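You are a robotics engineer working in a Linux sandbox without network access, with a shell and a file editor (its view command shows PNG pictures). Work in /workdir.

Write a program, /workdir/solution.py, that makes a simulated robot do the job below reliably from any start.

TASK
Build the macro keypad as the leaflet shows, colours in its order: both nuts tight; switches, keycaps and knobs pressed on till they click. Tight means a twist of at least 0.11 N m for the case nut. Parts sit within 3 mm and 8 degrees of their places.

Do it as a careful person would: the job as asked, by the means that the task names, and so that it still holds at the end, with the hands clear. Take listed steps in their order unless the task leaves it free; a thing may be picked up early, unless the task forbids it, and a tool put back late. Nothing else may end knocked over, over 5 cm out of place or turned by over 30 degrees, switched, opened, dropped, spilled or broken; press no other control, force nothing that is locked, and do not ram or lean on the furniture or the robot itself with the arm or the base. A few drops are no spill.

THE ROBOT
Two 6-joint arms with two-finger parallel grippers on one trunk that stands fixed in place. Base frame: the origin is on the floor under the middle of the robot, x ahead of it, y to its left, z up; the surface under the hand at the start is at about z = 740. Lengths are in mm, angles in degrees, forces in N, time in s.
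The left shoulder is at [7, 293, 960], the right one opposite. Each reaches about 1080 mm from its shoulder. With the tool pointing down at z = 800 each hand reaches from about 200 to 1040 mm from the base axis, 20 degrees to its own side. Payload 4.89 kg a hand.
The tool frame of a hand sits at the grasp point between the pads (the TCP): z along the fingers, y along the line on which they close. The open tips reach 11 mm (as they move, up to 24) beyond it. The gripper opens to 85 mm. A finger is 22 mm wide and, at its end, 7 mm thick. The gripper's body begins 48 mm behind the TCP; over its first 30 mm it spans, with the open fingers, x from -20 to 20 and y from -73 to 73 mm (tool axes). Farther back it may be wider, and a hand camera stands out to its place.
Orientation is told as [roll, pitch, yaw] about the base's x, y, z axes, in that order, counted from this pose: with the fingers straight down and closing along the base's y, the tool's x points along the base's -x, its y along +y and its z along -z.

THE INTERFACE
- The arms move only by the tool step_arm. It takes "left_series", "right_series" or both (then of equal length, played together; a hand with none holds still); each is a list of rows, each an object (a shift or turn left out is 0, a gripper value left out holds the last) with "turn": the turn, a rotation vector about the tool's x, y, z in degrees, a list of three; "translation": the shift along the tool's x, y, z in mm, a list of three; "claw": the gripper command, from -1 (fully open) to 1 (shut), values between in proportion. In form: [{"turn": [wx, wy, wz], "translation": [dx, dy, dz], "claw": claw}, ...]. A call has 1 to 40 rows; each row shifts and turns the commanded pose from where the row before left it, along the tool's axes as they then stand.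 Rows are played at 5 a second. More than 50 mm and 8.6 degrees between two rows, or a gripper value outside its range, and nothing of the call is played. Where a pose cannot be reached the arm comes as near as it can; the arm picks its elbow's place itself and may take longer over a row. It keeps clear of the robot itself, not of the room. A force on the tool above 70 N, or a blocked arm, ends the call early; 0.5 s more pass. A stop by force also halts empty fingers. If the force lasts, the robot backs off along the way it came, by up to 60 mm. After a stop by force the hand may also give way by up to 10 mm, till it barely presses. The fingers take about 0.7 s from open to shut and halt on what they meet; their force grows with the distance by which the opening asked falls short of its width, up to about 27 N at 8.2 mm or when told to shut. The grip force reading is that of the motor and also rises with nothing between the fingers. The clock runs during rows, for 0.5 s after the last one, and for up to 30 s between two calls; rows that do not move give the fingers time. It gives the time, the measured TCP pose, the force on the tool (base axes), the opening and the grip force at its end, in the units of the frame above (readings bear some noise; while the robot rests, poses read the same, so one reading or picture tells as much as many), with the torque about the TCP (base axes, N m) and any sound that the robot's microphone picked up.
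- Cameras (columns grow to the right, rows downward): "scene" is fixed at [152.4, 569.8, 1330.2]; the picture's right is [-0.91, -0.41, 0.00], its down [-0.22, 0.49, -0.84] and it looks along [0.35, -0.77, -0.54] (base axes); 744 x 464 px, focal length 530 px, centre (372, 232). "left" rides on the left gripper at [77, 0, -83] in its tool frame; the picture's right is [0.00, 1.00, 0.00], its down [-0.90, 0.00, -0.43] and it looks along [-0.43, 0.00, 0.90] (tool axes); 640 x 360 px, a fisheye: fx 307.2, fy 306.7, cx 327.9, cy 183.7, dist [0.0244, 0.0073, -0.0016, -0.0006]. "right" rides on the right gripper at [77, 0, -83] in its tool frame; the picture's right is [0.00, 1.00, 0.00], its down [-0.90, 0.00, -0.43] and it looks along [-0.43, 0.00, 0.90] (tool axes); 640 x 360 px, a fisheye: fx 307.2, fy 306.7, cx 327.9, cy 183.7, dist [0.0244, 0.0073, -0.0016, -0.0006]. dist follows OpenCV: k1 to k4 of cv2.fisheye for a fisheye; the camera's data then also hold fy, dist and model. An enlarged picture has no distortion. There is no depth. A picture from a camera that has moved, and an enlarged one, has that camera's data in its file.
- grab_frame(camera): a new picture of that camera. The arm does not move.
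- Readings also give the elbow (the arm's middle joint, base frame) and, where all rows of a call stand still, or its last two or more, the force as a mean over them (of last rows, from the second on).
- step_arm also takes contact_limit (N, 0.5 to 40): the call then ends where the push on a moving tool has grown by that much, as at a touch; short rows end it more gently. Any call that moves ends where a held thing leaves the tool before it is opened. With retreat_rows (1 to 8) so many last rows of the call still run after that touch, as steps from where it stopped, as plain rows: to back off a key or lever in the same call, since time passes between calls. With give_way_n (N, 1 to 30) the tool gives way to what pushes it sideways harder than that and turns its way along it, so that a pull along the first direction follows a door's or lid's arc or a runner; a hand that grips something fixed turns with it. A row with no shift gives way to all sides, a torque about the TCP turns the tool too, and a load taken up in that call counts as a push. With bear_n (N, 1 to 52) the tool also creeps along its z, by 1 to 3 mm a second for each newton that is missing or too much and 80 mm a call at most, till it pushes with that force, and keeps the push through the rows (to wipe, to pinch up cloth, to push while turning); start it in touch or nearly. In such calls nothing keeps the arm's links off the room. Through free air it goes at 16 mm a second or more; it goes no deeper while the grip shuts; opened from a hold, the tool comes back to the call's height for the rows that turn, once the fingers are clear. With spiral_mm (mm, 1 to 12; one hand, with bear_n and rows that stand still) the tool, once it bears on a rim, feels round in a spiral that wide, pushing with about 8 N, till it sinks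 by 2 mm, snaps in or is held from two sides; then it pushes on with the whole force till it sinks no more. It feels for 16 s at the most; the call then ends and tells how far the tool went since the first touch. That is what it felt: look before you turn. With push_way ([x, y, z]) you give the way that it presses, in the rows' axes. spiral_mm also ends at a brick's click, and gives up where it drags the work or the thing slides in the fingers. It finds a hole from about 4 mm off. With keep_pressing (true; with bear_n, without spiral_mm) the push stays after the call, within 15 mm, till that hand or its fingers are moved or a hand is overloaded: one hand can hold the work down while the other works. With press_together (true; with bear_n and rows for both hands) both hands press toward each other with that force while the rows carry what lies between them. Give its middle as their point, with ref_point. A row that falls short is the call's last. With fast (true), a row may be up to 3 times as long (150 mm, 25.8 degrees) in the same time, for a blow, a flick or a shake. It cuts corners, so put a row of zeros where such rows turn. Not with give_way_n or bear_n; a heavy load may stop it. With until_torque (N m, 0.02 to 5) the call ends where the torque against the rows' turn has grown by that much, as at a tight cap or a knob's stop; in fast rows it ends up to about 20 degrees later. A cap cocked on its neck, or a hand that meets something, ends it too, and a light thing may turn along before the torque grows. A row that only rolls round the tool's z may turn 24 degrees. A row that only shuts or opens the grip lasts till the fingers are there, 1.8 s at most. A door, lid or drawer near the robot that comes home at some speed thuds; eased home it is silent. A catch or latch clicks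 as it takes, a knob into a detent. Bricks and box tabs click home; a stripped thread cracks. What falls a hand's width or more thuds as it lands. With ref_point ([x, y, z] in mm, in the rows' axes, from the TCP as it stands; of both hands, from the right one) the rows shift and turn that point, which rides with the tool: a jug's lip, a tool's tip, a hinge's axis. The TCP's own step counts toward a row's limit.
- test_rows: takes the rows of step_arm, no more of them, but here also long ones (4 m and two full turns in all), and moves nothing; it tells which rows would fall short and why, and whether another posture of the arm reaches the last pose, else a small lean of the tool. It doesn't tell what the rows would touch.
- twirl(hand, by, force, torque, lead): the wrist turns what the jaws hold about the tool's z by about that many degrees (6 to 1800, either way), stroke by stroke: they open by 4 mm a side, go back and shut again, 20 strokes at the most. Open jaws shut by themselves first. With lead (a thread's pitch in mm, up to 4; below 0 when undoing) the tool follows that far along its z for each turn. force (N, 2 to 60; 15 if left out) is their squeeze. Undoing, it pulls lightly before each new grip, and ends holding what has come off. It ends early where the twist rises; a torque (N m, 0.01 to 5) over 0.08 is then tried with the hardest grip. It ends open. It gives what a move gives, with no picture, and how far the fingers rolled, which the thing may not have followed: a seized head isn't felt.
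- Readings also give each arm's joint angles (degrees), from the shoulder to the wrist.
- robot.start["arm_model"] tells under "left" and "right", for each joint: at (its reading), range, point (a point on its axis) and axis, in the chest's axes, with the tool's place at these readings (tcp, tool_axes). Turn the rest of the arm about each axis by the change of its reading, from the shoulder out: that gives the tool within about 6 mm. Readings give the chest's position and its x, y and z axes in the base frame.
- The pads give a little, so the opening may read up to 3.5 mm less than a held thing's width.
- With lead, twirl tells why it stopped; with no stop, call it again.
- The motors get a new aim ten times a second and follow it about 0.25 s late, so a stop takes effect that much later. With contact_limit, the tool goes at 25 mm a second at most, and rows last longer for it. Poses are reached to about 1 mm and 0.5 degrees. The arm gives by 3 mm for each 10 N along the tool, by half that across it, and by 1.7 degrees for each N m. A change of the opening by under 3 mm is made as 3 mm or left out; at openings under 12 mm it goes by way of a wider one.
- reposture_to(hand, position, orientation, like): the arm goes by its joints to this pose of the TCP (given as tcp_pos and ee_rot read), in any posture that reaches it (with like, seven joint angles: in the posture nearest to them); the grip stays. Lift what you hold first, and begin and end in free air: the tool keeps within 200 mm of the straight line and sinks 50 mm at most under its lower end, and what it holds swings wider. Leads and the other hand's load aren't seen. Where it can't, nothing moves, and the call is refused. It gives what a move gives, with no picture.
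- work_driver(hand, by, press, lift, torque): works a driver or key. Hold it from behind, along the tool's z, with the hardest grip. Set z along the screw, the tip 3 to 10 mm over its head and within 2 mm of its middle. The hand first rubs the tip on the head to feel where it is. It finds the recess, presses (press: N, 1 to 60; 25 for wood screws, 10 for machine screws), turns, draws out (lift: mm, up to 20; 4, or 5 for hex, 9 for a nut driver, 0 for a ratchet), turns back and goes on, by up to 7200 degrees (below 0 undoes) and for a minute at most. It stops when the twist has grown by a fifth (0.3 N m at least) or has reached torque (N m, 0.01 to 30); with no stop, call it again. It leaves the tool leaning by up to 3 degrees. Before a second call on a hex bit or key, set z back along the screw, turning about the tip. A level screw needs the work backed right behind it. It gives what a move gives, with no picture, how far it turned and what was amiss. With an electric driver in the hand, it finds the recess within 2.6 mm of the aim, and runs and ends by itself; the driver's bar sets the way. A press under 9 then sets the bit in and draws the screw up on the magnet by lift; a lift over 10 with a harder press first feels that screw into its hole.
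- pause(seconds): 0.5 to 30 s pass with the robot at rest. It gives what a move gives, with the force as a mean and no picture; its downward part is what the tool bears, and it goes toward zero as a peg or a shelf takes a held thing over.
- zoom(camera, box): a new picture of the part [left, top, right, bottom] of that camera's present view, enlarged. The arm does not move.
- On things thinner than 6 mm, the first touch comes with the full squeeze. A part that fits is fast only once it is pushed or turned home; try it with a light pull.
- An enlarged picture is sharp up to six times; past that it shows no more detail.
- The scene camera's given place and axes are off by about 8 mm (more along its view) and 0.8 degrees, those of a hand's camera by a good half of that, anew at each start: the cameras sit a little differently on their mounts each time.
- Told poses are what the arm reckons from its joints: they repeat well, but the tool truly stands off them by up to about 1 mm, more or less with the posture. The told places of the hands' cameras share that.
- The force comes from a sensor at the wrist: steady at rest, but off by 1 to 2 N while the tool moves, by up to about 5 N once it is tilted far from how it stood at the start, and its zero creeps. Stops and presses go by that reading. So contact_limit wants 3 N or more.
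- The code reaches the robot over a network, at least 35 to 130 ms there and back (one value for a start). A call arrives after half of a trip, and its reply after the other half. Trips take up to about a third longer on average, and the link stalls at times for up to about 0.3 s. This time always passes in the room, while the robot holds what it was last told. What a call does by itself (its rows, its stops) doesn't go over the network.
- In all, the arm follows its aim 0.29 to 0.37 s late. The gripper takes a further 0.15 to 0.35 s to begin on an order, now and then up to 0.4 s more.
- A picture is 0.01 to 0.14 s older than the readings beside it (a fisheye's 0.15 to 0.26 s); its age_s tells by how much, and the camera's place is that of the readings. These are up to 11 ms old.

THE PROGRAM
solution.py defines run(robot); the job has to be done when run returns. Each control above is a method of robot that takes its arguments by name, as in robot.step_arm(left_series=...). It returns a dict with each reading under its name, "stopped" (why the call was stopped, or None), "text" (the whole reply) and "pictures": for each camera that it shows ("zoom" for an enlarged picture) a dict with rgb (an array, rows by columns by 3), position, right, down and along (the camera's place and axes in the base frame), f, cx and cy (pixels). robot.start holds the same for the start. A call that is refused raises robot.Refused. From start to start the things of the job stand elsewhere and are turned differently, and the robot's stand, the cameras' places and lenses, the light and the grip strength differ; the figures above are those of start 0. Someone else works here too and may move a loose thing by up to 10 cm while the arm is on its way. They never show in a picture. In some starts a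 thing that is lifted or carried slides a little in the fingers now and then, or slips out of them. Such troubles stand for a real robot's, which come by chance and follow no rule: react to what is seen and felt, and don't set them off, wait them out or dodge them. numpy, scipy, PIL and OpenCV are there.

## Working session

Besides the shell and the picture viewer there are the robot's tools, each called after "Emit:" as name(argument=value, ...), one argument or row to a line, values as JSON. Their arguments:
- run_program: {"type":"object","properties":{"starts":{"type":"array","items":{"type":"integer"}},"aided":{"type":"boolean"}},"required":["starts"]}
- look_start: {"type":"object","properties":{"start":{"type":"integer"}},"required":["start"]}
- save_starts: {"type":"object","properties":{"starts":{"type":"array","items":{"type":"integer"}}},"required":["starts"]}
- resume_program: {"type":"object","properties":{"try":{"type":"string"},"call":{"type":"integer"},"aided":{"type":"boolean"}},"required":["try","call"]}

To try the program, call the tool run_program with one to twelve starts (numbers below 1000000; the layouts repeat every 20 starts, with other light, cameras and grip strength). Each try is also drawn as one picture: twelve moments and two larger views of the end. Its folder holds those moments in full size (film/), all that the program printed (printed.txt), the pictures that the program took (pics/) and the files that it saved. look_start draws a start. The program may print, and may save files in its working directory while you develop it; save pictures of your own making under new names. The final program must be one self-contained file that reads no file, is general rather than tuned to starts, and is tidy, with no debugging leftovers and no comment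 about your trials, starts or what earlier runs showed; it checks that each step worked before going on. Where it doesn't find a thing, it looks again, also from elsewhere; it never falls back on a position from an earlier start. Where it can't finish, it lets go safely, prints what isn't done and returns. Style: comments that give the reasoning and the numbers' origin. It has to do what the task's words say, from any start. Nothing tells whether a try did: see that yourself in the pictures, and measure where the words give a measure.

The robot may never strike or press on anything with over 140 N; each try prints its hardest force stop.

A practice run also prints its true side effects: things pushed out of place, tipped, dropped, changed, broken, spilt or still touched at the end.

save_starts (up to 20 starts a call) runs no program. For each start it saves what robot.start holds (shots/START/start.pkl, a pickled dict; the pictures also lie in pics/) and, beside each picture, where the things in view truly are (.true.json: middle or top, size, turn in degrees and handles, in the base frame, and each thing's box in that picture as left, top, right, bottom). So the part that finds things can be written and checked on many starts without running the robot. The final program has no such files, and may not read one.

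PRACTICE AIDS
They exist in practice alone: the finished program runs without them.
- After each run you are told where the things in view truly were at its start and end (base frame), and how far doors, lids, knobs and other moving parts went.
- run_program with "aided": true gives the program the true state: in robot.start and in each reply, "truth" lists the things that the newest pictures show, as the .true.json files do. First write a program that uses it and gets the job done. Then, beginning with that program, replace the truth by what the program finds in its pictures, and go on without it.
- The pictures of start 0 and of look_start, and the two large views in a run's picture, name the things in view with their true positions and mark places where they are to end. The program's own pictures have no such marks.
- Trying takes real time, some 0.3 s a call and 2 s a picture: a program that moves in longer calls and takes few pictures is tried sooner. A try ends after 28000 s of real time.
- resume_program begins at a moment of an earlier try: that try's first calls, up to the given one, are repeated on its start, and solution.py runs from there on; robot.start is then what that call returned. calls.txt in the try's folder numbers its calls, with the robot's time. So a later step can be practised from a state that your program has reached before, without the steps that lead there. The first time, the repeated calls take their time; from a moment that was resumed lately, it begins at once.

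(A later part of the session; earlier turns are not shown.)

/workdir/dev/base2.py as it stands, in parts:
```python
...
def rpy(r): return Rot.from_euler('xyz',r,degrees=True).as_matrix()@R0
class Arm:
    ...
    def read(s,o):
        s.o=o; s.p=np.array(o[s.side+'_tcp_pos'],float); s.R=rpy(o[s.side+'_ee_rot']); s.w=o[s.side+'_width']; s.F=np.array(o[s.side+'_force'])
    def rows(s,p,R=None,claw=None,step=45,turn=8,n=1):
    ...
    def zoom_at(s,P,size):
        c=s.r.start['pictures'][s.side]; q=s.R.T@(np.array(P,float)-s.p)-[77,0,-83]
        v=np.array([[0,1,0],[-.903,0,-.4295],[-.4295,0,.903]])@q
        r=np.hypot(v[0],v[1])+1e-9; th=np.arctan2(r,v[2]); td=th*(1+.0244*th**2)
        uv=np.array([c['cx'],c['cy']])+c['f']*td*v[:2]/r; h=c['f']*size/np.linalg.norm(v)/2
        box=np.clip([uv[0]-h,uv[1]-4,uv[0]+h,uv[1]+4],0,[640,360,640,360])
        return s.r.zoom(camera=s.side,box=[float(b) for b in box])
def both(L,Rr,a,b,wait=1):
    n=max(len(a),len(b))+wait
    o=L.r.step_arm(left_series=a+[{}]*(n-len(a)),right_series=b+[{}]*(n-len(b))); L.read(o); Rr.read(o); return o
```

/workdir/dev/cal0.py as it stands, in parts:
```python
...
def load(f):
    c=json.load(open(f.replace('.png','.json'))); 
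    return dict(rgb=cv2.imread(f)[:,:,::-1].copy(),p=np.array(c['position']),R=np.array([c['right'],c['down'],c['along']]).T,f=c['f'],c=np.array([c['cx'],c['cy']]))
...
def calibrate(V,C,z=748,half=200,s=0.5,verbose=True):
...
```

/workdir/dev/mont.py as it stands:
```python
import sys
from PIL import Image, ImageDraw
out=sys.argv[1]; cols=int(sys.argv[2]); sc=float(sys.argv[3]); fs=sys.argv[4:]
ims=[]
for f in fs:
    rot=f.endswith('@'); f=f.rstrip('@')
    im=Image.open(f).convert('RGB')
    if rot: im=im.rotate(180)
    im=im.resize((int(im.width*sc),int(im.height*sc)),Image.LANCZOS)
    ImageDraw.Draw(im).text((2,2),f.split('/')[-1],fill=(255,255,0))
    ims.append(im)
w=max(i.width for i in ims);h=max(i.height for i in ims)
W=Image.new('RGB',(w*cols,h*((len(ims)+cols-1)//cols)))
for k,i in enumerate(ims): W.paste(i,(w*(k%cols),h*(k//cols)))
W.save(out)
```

Emit:
run_program(
  starts=[0,3],
)

```text
start 0: the program ran to its end; ended at 73 s after 63 calls; force stops 0; side effects: none; picture: runs/004_start0/film.png
truly, at the start (base frame, mm): brass weight middle [665.0, 50.0, 753.0], turned -179.0 degrees; battery pack middle [626.0, 184.0, 753.0], turned 60.0 degrees; circuit board middle [643.0, -76.0, 769.0], turned 83.0 degrees; switch plate middle [715.0, -122.0, 752.0], turned -83.0 degrees; case nut middle [668.0, -278.0, 756.0], turned 48.0 degrees; case nut middle [663.0, -326.0, 756.0], turned 76.0 degrees; keypad switch middle [360.0, -16.0, 749.0], turned 30.0 degrees; keypad switch middle [536.0, 211.0, 757.0], turned -81.0 degrees; keypad switch middle [362.0, 59.0, 749.0], turned 17.0 degrees; keypad switch middle [453.0, 93.0, 749.0], turned -82.0 degrees; keypad switch middle [483.0, 226.0, 757.0], turned 97.0 degrees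; keypad switch middle [498.0, 47.0, 757.0], turned -9.0 degrees; red blank keycap middle [580.0, -354.0, 754.0], turned 129.0 degrees; orange blank keycap middle [512.0, -398.0, 754.0], turned -159.0 degrees; yellow blank keycap middle [456.0, -268.0, 750.0], turned -127.0 degrees; green blank keycap middle [471.0, -212.0, 754.0], turned -137.0 degrees
truly, at the end (base frame, mm): brass weight middle [665.0, 50.0, 753.0], turned -179.0 degrees; battery pack middle [626.0, 184.0, 753.0], turned 60.0 degrees; circuit board middle [643.0, -76.0, 769.0], turned 83.0 degrees; switch plate middle [715.0, -122.0, 752.0], turned -83.0 degrees; case nut middle [668.0, -278.0, 756.0], turned 48.0 degrees; case nut middle [663.0, -326.0, 756.0], turned 76.0 degrees; keypad switch middle [360.0, -16.0, 749.0], turned 30.0 degrees; keypad switch middle [536.0, 211.0, 757.0], turned -81.0 degrees; keypad switch middle [362.0, 59.0, 749.0], turned 17.0 degrees; keypad switch middle [453.0, 93.0, 749.0], turned -82.0 degrees; keypad switch middle [483.0, 226.0, 757.0], turned 97.0 degrees; keypad switch middle [498.0, 47.0, 757.0], turned -9.0 degrees; red blank keycap middle [580.0, -354.0, 754.0], turned 129.0 degrees; orange blank keycap middle [512.0, -398.0, 754.0], turned -159.0 degrees; yellow blank keycap middle [456.0, -268.0, 750.0], turned -127.0 degrees; green blank keycap middle [471.0, -212.0, 754.0], turned -137.0 degrees
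93  0.26 -0.2   0.1  -0.1 ]
[  3.2 -16.4  11. ] [-0.38 -0.17 -0.08 -0.1   0.2   0.2 ] [-0.78  0.13  0.32 -0.2   0.1   0.  ]
[14.8 10.8 -8. ] [-0.01 -0.14  0.32 -0.1   0.2   0.2 ] [-0.41 -0.34 -0.18 -0.2   0.1   0.  ]
[-17.9  -8.8   0.6] [-0.58  0.29  0.24 -0.1   0.1   0.2 ] [-0.48 -0.01 -0.26 -0.2   0.    0.  ]
[-4.4 -0.4 -2.4] [-0.58 -0.29  0.39 -0.1   0.2   0.2 ] [-0.48 -0.29 -0.11 -0.2   0.1   0.  ]
[-3.8 -2.8 -1.6] [ 0.11 -0.18 -0.07 -0.1   0.2   0.2 ] [-0.49 -0.48  0.53 -0.2   0.    0.  ]
[ 1.8  4.6 -0.6] [-0.02  0.    0.6  -0.1   0.2   0.2 ] [-0.62  0.1   0.1  -0.2   0.1   0.  ]
[ 4.4 -2.1  1.1] [ 0.   -0.26  0.17 -0.1   0.2   0.2 ] [-0.5  -0.26  0.17 -0.2   0.1  -0.1 ]
[ 1.5  0.2 -1.3] [-0.74  0.28  0.04 -0.1   0.2   0.2 ] [-1.24  0.18  0.24 -0.2   0.1   0.  ]
[-1.8 -0.9  0.4] [-0.29 -0.35 -0.48 -0.1   0.2   0.2 ] [-0.49 -0.55  0.02 -0.2   0.   -0.1 ]
[-1.9 -0.4 -0.3] [-0.25  0.35  0.12 -0.1   0.2   0.2 ] [-1.05  0.15  0.22 -0.2   0.    0.  ]
[1.6 0.6 1. ] [-0.84 -0.18 -0.02 -0.1   0.2   0.2 ] [-0.74  0.42  0.08 -0.2   0.1   0.  ]
[-0.6 -0.1  0.8] [-0.4   0.04  0.42 -0.1   0.2   0.2 ] [-0.9  -0.06 -0.48 -0.2   0.1   0.  ]
[ 0.6 -0.5  0.6] [-0.41 -0.55 -0.39 -0.1   0.2   0.2 ] [-1.11 -0.25 -0.09 -0.2   0.1   0.  ]
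[0.9 0.5 0.2] [-0.46 -0.24 -0.46 -0.1   0.2   0.2 ] [-0.56 -0.14 -0.36 -0.2   0.1   0.  ]
[-0.1  0.6  0.8] [-0.73 -0.13 -0.16 -0.1   0.2   0.2 ] [-0.73  0.27  0.04 -0.2   0.1   0.  ]
[0.4 0.3 0.1] [-0.13  0.07 -0.43 -0.1   0.2   0.2 ] [-1.13 -0.13 -0.13 -0.2   0.1   0.  ]
[-0.4 -0.   0.2] [ 0.21  0.08 -0.67 -0.1   0.2   0.2 ] [-0.69 -0.12 -0.37 -0.2   0.1   0.  ]
[-0.5  0.1  0.2] [-0.33 -0.46  0.28 -0.1   0.2   0.2 ] [-0.23 -0.16 -0.52 -0.2   0.1   0.  ]
[ 0.2 -0.4 -0.2] [-0.56 -0.08  0.49 -0.1   0.2   0.2 ] [-0.46  0.22 -0.31 -0.2   0.1   0.  ]
[-0.1 -0.3  0.4] [-0.46  0.2   0.09 -0.1   0.2   0.2 ] [-0.36  0.4   0.19 -0.2   0.1   0.  ]
[-0.4  0.3 -0.2] [ 0.02 -0.06  0.29 -0.1   0.2   0.2 ] [-0.98 -0.26  0.49 -0.2   0.1   0.  ]
down [15.8 13.2 20. ] [-0.4 -0.7  0.6 -0.1  0.2  0.2] [-1.2 -0.8  0.  -0.2  0.1 -0.1]
down [  6.3 -22.   20. ] [ 0.  -0.3  0.3 -0.1  0.2  0.2] [-1.1 -0.3  0.1 -0.2  0.1  0. ]
down [ 0.5  6.8 20. ] [-0.1 -0.3  0.2 -0.1  0.2  0.2] [-0.9  0.  -0.2 -0.2  0.1 -0.1]
down [10.  -6.2 20. ] [ 0.  -0.3  0.3 -0.1  0.2  0.2] [-0.8 -0.4  0.  -0.2  0.1  0. ]
down [ 18.2 -13.2  20. ] [ 0.1  0.1  0.2 -0.1  0.2  0.2] [-0.8 -0.3 -0.2 -0.2  0.1  0. ]
down [-6.6  9.4 20. ] [ 0.1  0.1 -0.1 -0.1  0.2  0.2] [-0.6 -0.3 -0.1 -0.2  0.1  0. ]

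start 3: the program ran to its end; ended at 69 s after 63 calls; force stops 0; side effects: none; picture: runs/004_start3/film.png
truly, at the start (base frame, mm): brass weight middle [785.0, -10.0, 753.0], turned 176.0 degrees; battery pack middle [870.0, 227.0, 753.0], turned -111.0 degrees; circuit board middle [801.0, -47.0, 769.0], turned -90.0 degrees; switch plate middle [879.0, -47.0, 752.0], turned -90.0 degrees; case nut middle [874.0, -201.0, 756.0], turned -33.0 degrees; case nut middle [880.0, -363.0, 756.0], turned -99.0 degrees; keypad switch middle [711.0, 267.0, 757.0], turned 130.0 degrees; keypad switch middle [681.0, 117.0, 757.0], turned -10.0 degrees; keypad switch middle [715.0, 117.0, 757.0], turned 141.0 degrees; keypad switch middle [625.0, 244.0, 757.0], turned -26.0 degrees; keypad switch middle [585.0, 124.0, 749.0], turned 51.0 degrees; keypad switch middle [625.0, 175.0, 757.0], turned 151.0 degrees; red blank keycap middle [619.0, -109.0, 754.0], turned -23.0 degrees; orange blank keycap middle [466.0, -267.0, 746.0], turned -131.0 degrees; yellow blank keycap middle [651.0, -175.0, 754.0], turned 130.0 degrees; green blank keycap middle [625.0, -343.0, 754.0], turned -127.0 degrees
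truly, at the end (base frame, mm): brass weight middle [785.0, -10.0, 753.0], turned 176.0 degrees; battery pack middle [870.0, 227.0, 753.0], turned -111.0 degrees; circuit board middle [801.0, -47.0, 769.0], turned -90.0 degrees; switch plate middle [879.0, -47.0, 752.0], turned -90.0 degrees; case nut middle [874.0, -201.0, 756.0], turned -33.0 degrees; case nut middle [880.0, -363.0, 756.0], turned -99.0 degrees; keypad switch middle [711.0, 267.0, 757.0], turned 130.0 degrees; keypad switch middle [681.0, 117.0, 757.0], turned -10.0 degrees; keypad switch middle [715.0, 117.0, 757.0], turned 141.0 degrees; keypad switch middle [625.0, 244.0, 757.0], turned -26.0 degrees; keypad switch middle [585.0, 124.0, 749.0], turned 51.0 degrees; keypad switch middle [625.0, 175.0, 757.0], turned 151.0 degrees; red blank keycap middle [619.0, -109.0, 754.0], turned -23.0 degrees; orange blank keycap middle [466.0, -267.0, 746.0], turned -131.0 degrees; yellow blank keycap middle [651.0, -175.0, 754.0], turned 130.0 degrees; green blank keycap middle [625.0, -343.0, 754.0], turned -127.0 degrees
83 -0.04 -0.1  -0.1  -0.1 ]
[  3.2 -16.4  11. ] [-0.58 -0.57  0.22  0.1  -0.1  -0.1 ] [-0.28 -0.27  0.22 -0.1  -0.1  -0.1 ]
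[14.8 10.8 -8. ] [-0.31 -0.64 -0.18  0.1  -0.1  -0.1 ] [-0.61  0.06 -0.48 -0.1  -0.1  -0.1 ]
[-17.9  -8.8   0.6] [-0.18 -0.31  0.14  0.1  -0.1  -0.1 ] [-0.08 -0.31 -0.06 -0.1  -0.1  -0.1 ]
[-4.4 -0.4 -2.4] [ 0.12 -0.49  0.59  0.1  -0.1  -0.1 ] [-0.18 -0.69  0.29 -0.1  -0.1  -0.1 ]
[-3.8 -2.8 -1.6] [ 0.21 -0.18  0.13  0.1  -0.1  -0.1 ] [ 0.01 -0.18  0.33 -0.1  -0.1  -0.1 ]
[ 1.8  4.6 -0.6] [-0.32 -0.4  -0.3   0.1  -0.1  -0.1 ] [-0.42 -0.2  -0.1  -0.1  -0.1  -0.1 ]
[ 4.4 -2.1  1.1] [-0.2  -0.76 -0.23  0.1  -0.1  -0.1 ] [-0.3  -0.76 -0.43 -0.1  -0.1  -0.1 ]
[ 1.5  0.2 -1.3] [-0.04 -0.72 -0.06  0.1  -0.1  -0.1 ] [ 0.06 -0.62 -0.06 -0.1  -0.1  -0.1 ]
[-1.8 -0.9  0.4] [-0.29 -0.25 -0.48  0.1  -0.1  -0.1 ] [-0.29  0.05 -0.48 -0.1  -0.1  -0.1 ]
[-1.9 -0.4 -0.3] [-0.25 -0.15 -0.18  0.1  -0.1  -0.1 ] [-0.25  0.15 -0.18 -0.1  -0.1  -0.1 ]
[1.6 0.6 1. ] [ 0.16 -0.38 -0.02  0.1  -0.1  -0.1 ] [-0.14 -0.38 -0.62 -0.1  -0.1  -0.1 ]
[-0.6 -0.1  0.8] [-0.4  -0.36  0.12  0.1  -0.1  -0.1 ] [-0.4  -0.36 -0.08 -0.1  -0.1  -0.1 ]
[ 0.6 -0.5  0.6] [ 0.29 -0.65 -0.79  0.1  -0.1  -0.1 ] [-0.11 -0.85 -0.39 -0.1  -0.1  -0.1 ]
[0.9 0.5 0.2] [ 0.04 -0.44  0.24  0.1  -0.1  -0.1 ] [ 0.04 -0.84  0.04 -0.1  -0.1  -0.1 ]
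[-0.1  0.6  0.8] [-0.13 -0.23  0.14  0.1  -0.1  -0.1 ] [-0.33 -0.53 -0.06 -0.1  -0.1  -0.1 ]
[0.4 0.3 0.1] [-0.53 -0.63 -0.03  0.1  -0.1  -0.1 ] [-0.73 -0.83 -0.23 -0.1  -0.1  -0.1 ]
[-0.4 -0.   0.2] [-0.09 -0.62 -0.17  0.1  -0.1  -0.1 ] [-0.29 -0.82 -0.37 -0.1  -0.1  -0.1 ]
[-0.5  0.1  0.2] [ 0.37 -0.76 -0.32  0.1  -0.1  -0.1 ] [ 0.17 -0.96 -0.62 -0.1  -0.1  -0.1 ]
[ 0.2 -0.4 -0.2] [ 0.14 -0.38 -0.11  0.1  -0.1  -0.1 ] [-0.06 -0.58 -0.41 -0.1  -0.1  -0.1 ]
[-0.1 -0.3  0.4] [-0.36 -0.1   0.19  0.1  -0.1  -0.1 ] [ 0.14 -0.4   0.49 -0.1  -0.1  -0.1 ]
[-0.4  0.3 -0.2] [ 0.22 -0.26  0.19  0.1  -0.1  -0.1 ] [-0.58 -0.66 -0.41 -0.1  -0.1  -0.1 ]
down [15.8 13.2 20. ] [-0.2 -0.6 -0.3  0.1 -0.1 -0.1] [-0.2 -0.5 -0.4 -0.1 -0.1 -0.1]
down [  6.3 -22.   20. ] [-0.2 -0.8 -0.1  0.1 -0.1 -0.1] [ 0.2 -0.2 -0.1 -0.1 -0.1 -0.1]
down [ 0.5  6.8 20. ] [-0.1 -0.4 -0.3  0.1 -0.1 -0.1] [ 0.  -0.6 -0.3 -0.1 -0.1 -0.1]
down [10.  -6.2 20. ] [ 0.  -0.8 -0.2  0.1 -0.1 -0.1] [-0.4 -0.6  0.2 -0.1 -0.1 -0.1]
down [ 18.2 -13.2  20. ] [-0.3 -0.6  0.   0.1 -0.1 -0.1] [-0.2 -0.7  0.1 -0.1 -0.1 -0.1]
down [-6.6  9.4 20. ] [-0.5 -0.3  0.2  0.1 -0.1 -0.1] [-0.2 -0.1 -0.4 -0.1 -0.1 -0.1]
```

```bash
cd /workdir; ls runs; ls runs/004_start0/pics | grep png | tr '\n' ' '
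```

```text
002_start0
003_start0
004_start0
004_start3
000_left.png 000_right.png 000_scene.png 003_zoom.png 004_zoom.png 007_zoom.png 008_zoom.png 010_zoom.png 011_zoom.png 013_zoom.png 014_zoom.png 017_zoom.png 018_zoom.png 021_zoom.png 022_zoom.png 024_zoom.png 025_zoom.png 028_zoom.png 029_zoom.png 031_zoom.png 032_zoom.png 035_zoom.png 036_zoom.png 038_zoom.png 039_zoom.png 
```

```bash
cd /workdir && python3 - <<'EOF'
import numpy as np,re
np.set_printoptions(precision=2,suppress=True,linewidth=200)
for s in (0,3):
    Ls=open(f'runs/004_start{s}/printed.txt').read().split('\n')
    rng=np.random.default_rng(0); c=np.zeros(3); E=[]
    print('\n'.join(Ls[:8]))
    for k,sz in enumerate((20,20,20,20,5,5,5,5,2,2,2,2,1,1,1,1,.5,.5,.5,.5,.5,.5)):
        d=rng.normal(size=3); d*=sz/np.linalg.norm(d); c=c+d
        v=np.array([float(x) for x in re.findall(r'-?\d+\.\d*',Ls[8+k])])
        E.append(np.r_[v[3:6],v[9:12]])
        if s==3: print(c,c+v[3:6],c+v[9:12])
    E=np.array(E); print(E.std(0),[np.corrcoef(E[:,i],E[:,i+3])[0,1].round(2) for i in range(3)])
EOF
head -c 600 runs/004_start0/calls.txt | head -3
```

```text
[-0.1 -0.3 -0.1  0.   0.   0.1] [-0.6  0.2  0.6  0.   0.   0. ]
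[ 0.   -0.1  -0.2  -0.13 -0.18  0.1 ] [-0.3  -0.3   0.   -0.02 -0.1   0.1 ]
[-0.4   0.4   0.2   0.02 -0.1   0.  ] [-1.1  -0.2   0.    0.02 -0.1  -0.1 ]
[-0.8   0.1   0.3   0.09 -0.1  -0.07] [-0.3  -0.3   0.3  -0.09  0.2  -0.13]
[-0.2   0.    0.5  -0.08  0.1  -0.24] [-0.4 -0.4 -0.2 -0.  -0.1 -0.1]
[ 0.2  -0.3   0.2  -0.2  -0.3  -0.17] [-0.6  -0.2   0.2  -0.1  -0.1   0.02]
[-0.4   0.    0.3   0.2  -0.1   0.17] [-0.1   0.5   0.6   0.1  -0.1   0.18]
[-0.2 -0.2  0.7 -0.   0.2  0.2] [-0.9 -0.2  0.  -0.2  0.   0. ]
[0.28 0.24 0.34 0.28 0.32 0.29] [np.float64(0.08), np.float64(0.52), np.float64(0.03)]
[0.2 0.  0.1 0.  0.  0.1] [-0.1 -0.1  0.   0.   0.   0.1]
[ 0.1   0.2  -0.1  -0.12 -0.08 -0.4 ] [ 0.3   0.   -0.1  -0.03 -0.2   0.  ]
[-0.4  -0.1   0.1   0.02 -0.1  -0.1 ] [-0.5  -0.1   0.3   0.02 -0.1   0.  ]
[-0.1   0.2   0.1   0.19 -0.1  -0.23] [-0.1   0.1   0.3  -0.09 -0.   -0.03]
[ 0.    0.   -0.2  -0.16  0.1  -0.09] [-0.1 -0.1  0.2  0.  -0.3  0. ]
[-0.2  -0.6   0.1  -0.1   0.   -0.18] [ 0.1  -0.4   0.   -0.2  -0.2  -0.27]
[ 0.2  -0.4   0.1  -0.1   0.   -0.28] [ 0.5   0.2   0.4  -0.2  -0.2  -0.07]
[ 0.2 -0.4  0.5 -0.3 -0.1 -0. ] [ 0.1  0.1  0.6 -0.  -0.1 -0.1]
[ 3.78 -3.97 19.24] [ 3.7 -4.3 19.4] [ 3.9 -4.8 19.2]
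[  6.98 -20.33  30.28] [  6.4 -20.9  30.5] [  6.7 -20.6  30.5]
[21.81 -9.56 22.28] [ 21.5 -10.2  22.1] [21.2 -9.5 21.8]
[  3.88 -18.39  22.86] [  3.7 -18.7  23. ] [  3.8 -18.7  22.8]
[ -0.52 -18.81  20.51] [ -0.4 -19.3  21.1] [ -0.7 -19.5  20.8]
[ -4.31 -21.62  18.87] [ -4.1 -21.8  19. ] [ -4.3 -21.8  19.2]
[ -2.48 -17.    18.3 ] [ -2.8 -17.4  18. ] [ -2.9 -17.2  18.2]
[  1.9  -19.14  19.43] [  1.7 -19.9  19.2] [  1.6 -19.9  19. ]
[  3.44 -18.98  18.16] [  3.4 -19.7  18.1] [  3.5 -19.6  18.1]
[  1.69 -19.85  18.58] [  1.4 -20.1  18.1] [  1.4 -19.8  18.1]
[ -0.25 -20.25  18.28] [ -0.5 -20.4  18.1] [ -0.5 -20.1  18.1]
[  1.34 -19.62  19.32] [  1.5 -20.   19.3] [  1.2 -20.   18.7]
[  0.7  -19.74  20.08] [  0.3 -20.1  20.2] [  0.3 -20.1  20. ]
[  1.31 -20.25  20.69] [  1.6 -20.9  19.9] [  1.2 -21.1  20.3]
[  2.16 -19.76  20.86] [  2.2 -20.2  21.1] [  2.2 -20.6  20.9]
[  2.03 -19.17  21.66] [  1.9 -19.4  21.8] [  1.7 -19.7  21.6]
[  2.43 -18.87  21.73] [  1.9 -19.5  21.7] [  1.7 -19.7  21.5]
[  1.99 -18.88  21.97] [  1.9 -19.5  21.8] [  1.7 -19.7  21.6]
[  1.53 -18.74  22.12] [  1.9 -19.5  21.8] [  1.7 -19.7  21.5]
[  1.76 -19.12  21.91] [  1.9 -19.5  21.8] [  1.7 -19.7  21.5]
[  1.66 -19.4   22.31] [  1.3 -19.5  22.5] [  1.8 -19.8  22.8]
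[  1.28 -19.14  22.11] [  1.5 -19.4  22.3] [  0.7 -19.8  21.7]
[0.26 0.2  0.29 0.24 0.32 0.3 ] [np.float64(0.47), np.float64(0.5), np.float64(0.65)]
1 2.2 s step_arm
2 3.4 s step_arm
3 3.5 s zoom
```

```bash
cd /workdir && cat > dev/cal1.py <<'EOF'
import sys; sys.path.insert(0,'dev')
from cal0 import *
np.set_printoptions(precision=2,suppress=True,linewidth=200)
for s in (0,3):
    fs=sorted(glob.glob(f'runs/004_start{s}/pics/*zoom.png'))[6:]
    for k,y in ((0,170),(1,-300)):
        V=[load(f) for f in fs[k::2]]
        print(s,k); x,z,H=calibrate(V,(400,y),z=740,half=150,s=.4)
EOF
python3 dev/cal1.py | grep -v '^[0-7] \['; P=runs/004_start0/pics;  python3 dev/mont.py /tmp/m.png 4 .5 $P/0{13,17,21,24,28,31,35,38}_zoom.png
```

```text
0 0
101 [ -0.05   0.94   4.81   0.28  -0.16   0.24 744.26] 1.5401682174321611 0.67352694272995 [0.12 0.18 0.27 0.05 0.03 0.04 0.13]
55 [ -0.61  -0.43   5.     0.12  -0.17   0.71 742.66] 0.6801121088613955 0.6312346458435059 [0.28 0.42 0.36 0.1  0.08 0.14 0.13]
34 [ -0.88   0.11   5.3    0.27  -0.01   0.32 742.83] 0.616254979977671 0.6379925608634949 [0.32 0.39 0.46 0.1  0.09 0.18 0.18]
0 1
1743 [ -1.07   0.22  -5.11  -0.37   0.29  -0.23 740.34] 0.42794684615919365 0.7194557785987854 [0.03 0.02 0.05 0.01 0.01 0.01 0.01]
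1540 [ -1.15   0.22  -5.87  -0.38   0.32  -0.26 740.17] 0.3880202157353012 0.7038587033748627 [0.04 0.03 0.09 0.01 0.01 0.01 0.02]
1533 [ -1.18   0.22  -5.85  -0.38   0.32  -0.25 740.14] 0.3787220965043328 0.7052320241928101 [0.05 0.04 0.1  0.01 0.01 0.01 0.02]
3 0
1505 [ -6.54  -0.25  -7.9    0.17   0.15  -0.07 740.59] 0.35678248901935283 0.8098094463348389 [0.03 0.03 0.04 0.01 0.01 0.01 0.01]
1882 [ -6.57  -0.32  -7.95   0.15   0.16  -0.08 740.58] 0.3724718846397483 0.8259836435317993 [0.03 0.03 0.05 0.01 0.01 0.01 0.02]
1819 [ -6.58  -0.34  -7.95   0.15   0.16  -0.08 740.56] 0.3552005589650485 0.8276278376579285 [0.04 0.04 0.06 0.01 0.01 0.01 0.02]
3 1
323 [ -0.39   3.64  -7.24  -0.16   0.29  -0.03 740.08] 0.5099576930701656 0.6483957171440125 [0.06 0.06 0.12 0.02 0.02 0.02 0.03]
464 [ -0.29   3.25  -7.35  -0.28   0.27  -0.01 740.15] 0.5908204280926568 0.7050251364707947 [0.08 0.08 0.19 0.02 0.02 0.03 0.05]
324 [ -0.26   3.67  -7.33  -0.19   0.28  -0.03 740.34] 0.5526876420666105 0.6700208187103271 [0.13 0.13 0.25 0.03 0.04 0.05 0.07]
```

View /tmp/m.png

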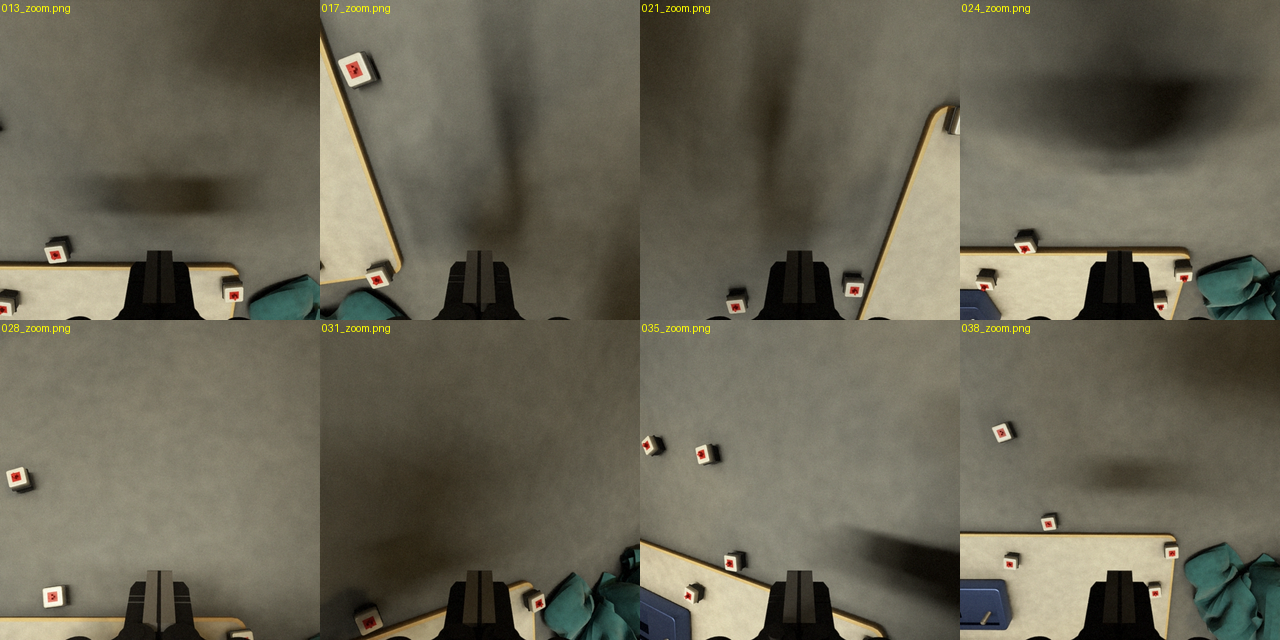

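```bash
cd /workdir
cat dev/base2.py > solution.py; cat >> solution.py <<'EOF'
def ground(pic,mask,z):
    v,u=np.nonzero(mask); d=np.outer((u-pic['cx'])/pic['f'],pic['right'])+np.outer((v-pic['cy'])/pic['f'],pic['down'])+pic['along']
    return pic['position']+d*((z-pic['position'][2])/d[:,2:])
def run(robot):
    L=Arm(robot,'left'); Rr=Arm(robot,'right')
    both(L,Rr,L.rows([600,140,1050],rpy([0,0,0])),Rr.rows([600,-240,1050],rpy([0,0,0])))
    best=None
    for a in (L,Rr):
        p=robot.zoom(camera=a.side,box=[108,110,548,130])['pictures']['zoom']
        im=cv2.GaussianBlur(p['rgb'],(0,0),1.2).astype(float)
        m=((im[...,2]>1.15*im[...,1])&(im[...,2]>1.3*im[...,0])&(im[...,2]>25)).astype(np.uint8)
        n,lab,stt,_=cv2.connectedComponentsWithStats(cv2.morphologyEx(m,cv2.MORPH_CLOSE,np.ones((5,5))))
        if n>1:
            k=1+np.argmax(stt[1:,4]); G=ground(p,lab==k,765); ext=np.ptp(G[:,1])
            if best is None or ext>best[0]: best=(ext,(G.min(0)+G.max(0))/2)
    C=best[1]; print(best[0].round(),C.round())
    both(L,Rr,L.rows([C[0]+40,C[1]+180,1050],rpy([0,-5,0])),Rr.rows([C[0]+40,C[1]-200,1050],rpy([0,-5,0])),2)
    for a in (L,Rr):
        for dx in (-130,130):
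            for dy in (-110,110):
                a.zoom_at([C[0]+dx,a.p[1]+dy,748],300)
    both(L,Rr,L.rows([C[0]-20,C[1]+200,930],rpy([0,25,0])),Rr.rows([C[0]-20,C[1]-220,930],rpy([0,25,0])),2)
    for c in (-1,0,1):
        if c>-1: both(L,Rr,[{'claw':c}],[{'claw':c}])
        for a in (L,Rr): robot.zoom(camera=a.side,box=[158,270,498,310])
        print(L.w,Rr.w,end=' ')
EOF
```

```text
(no output)
```

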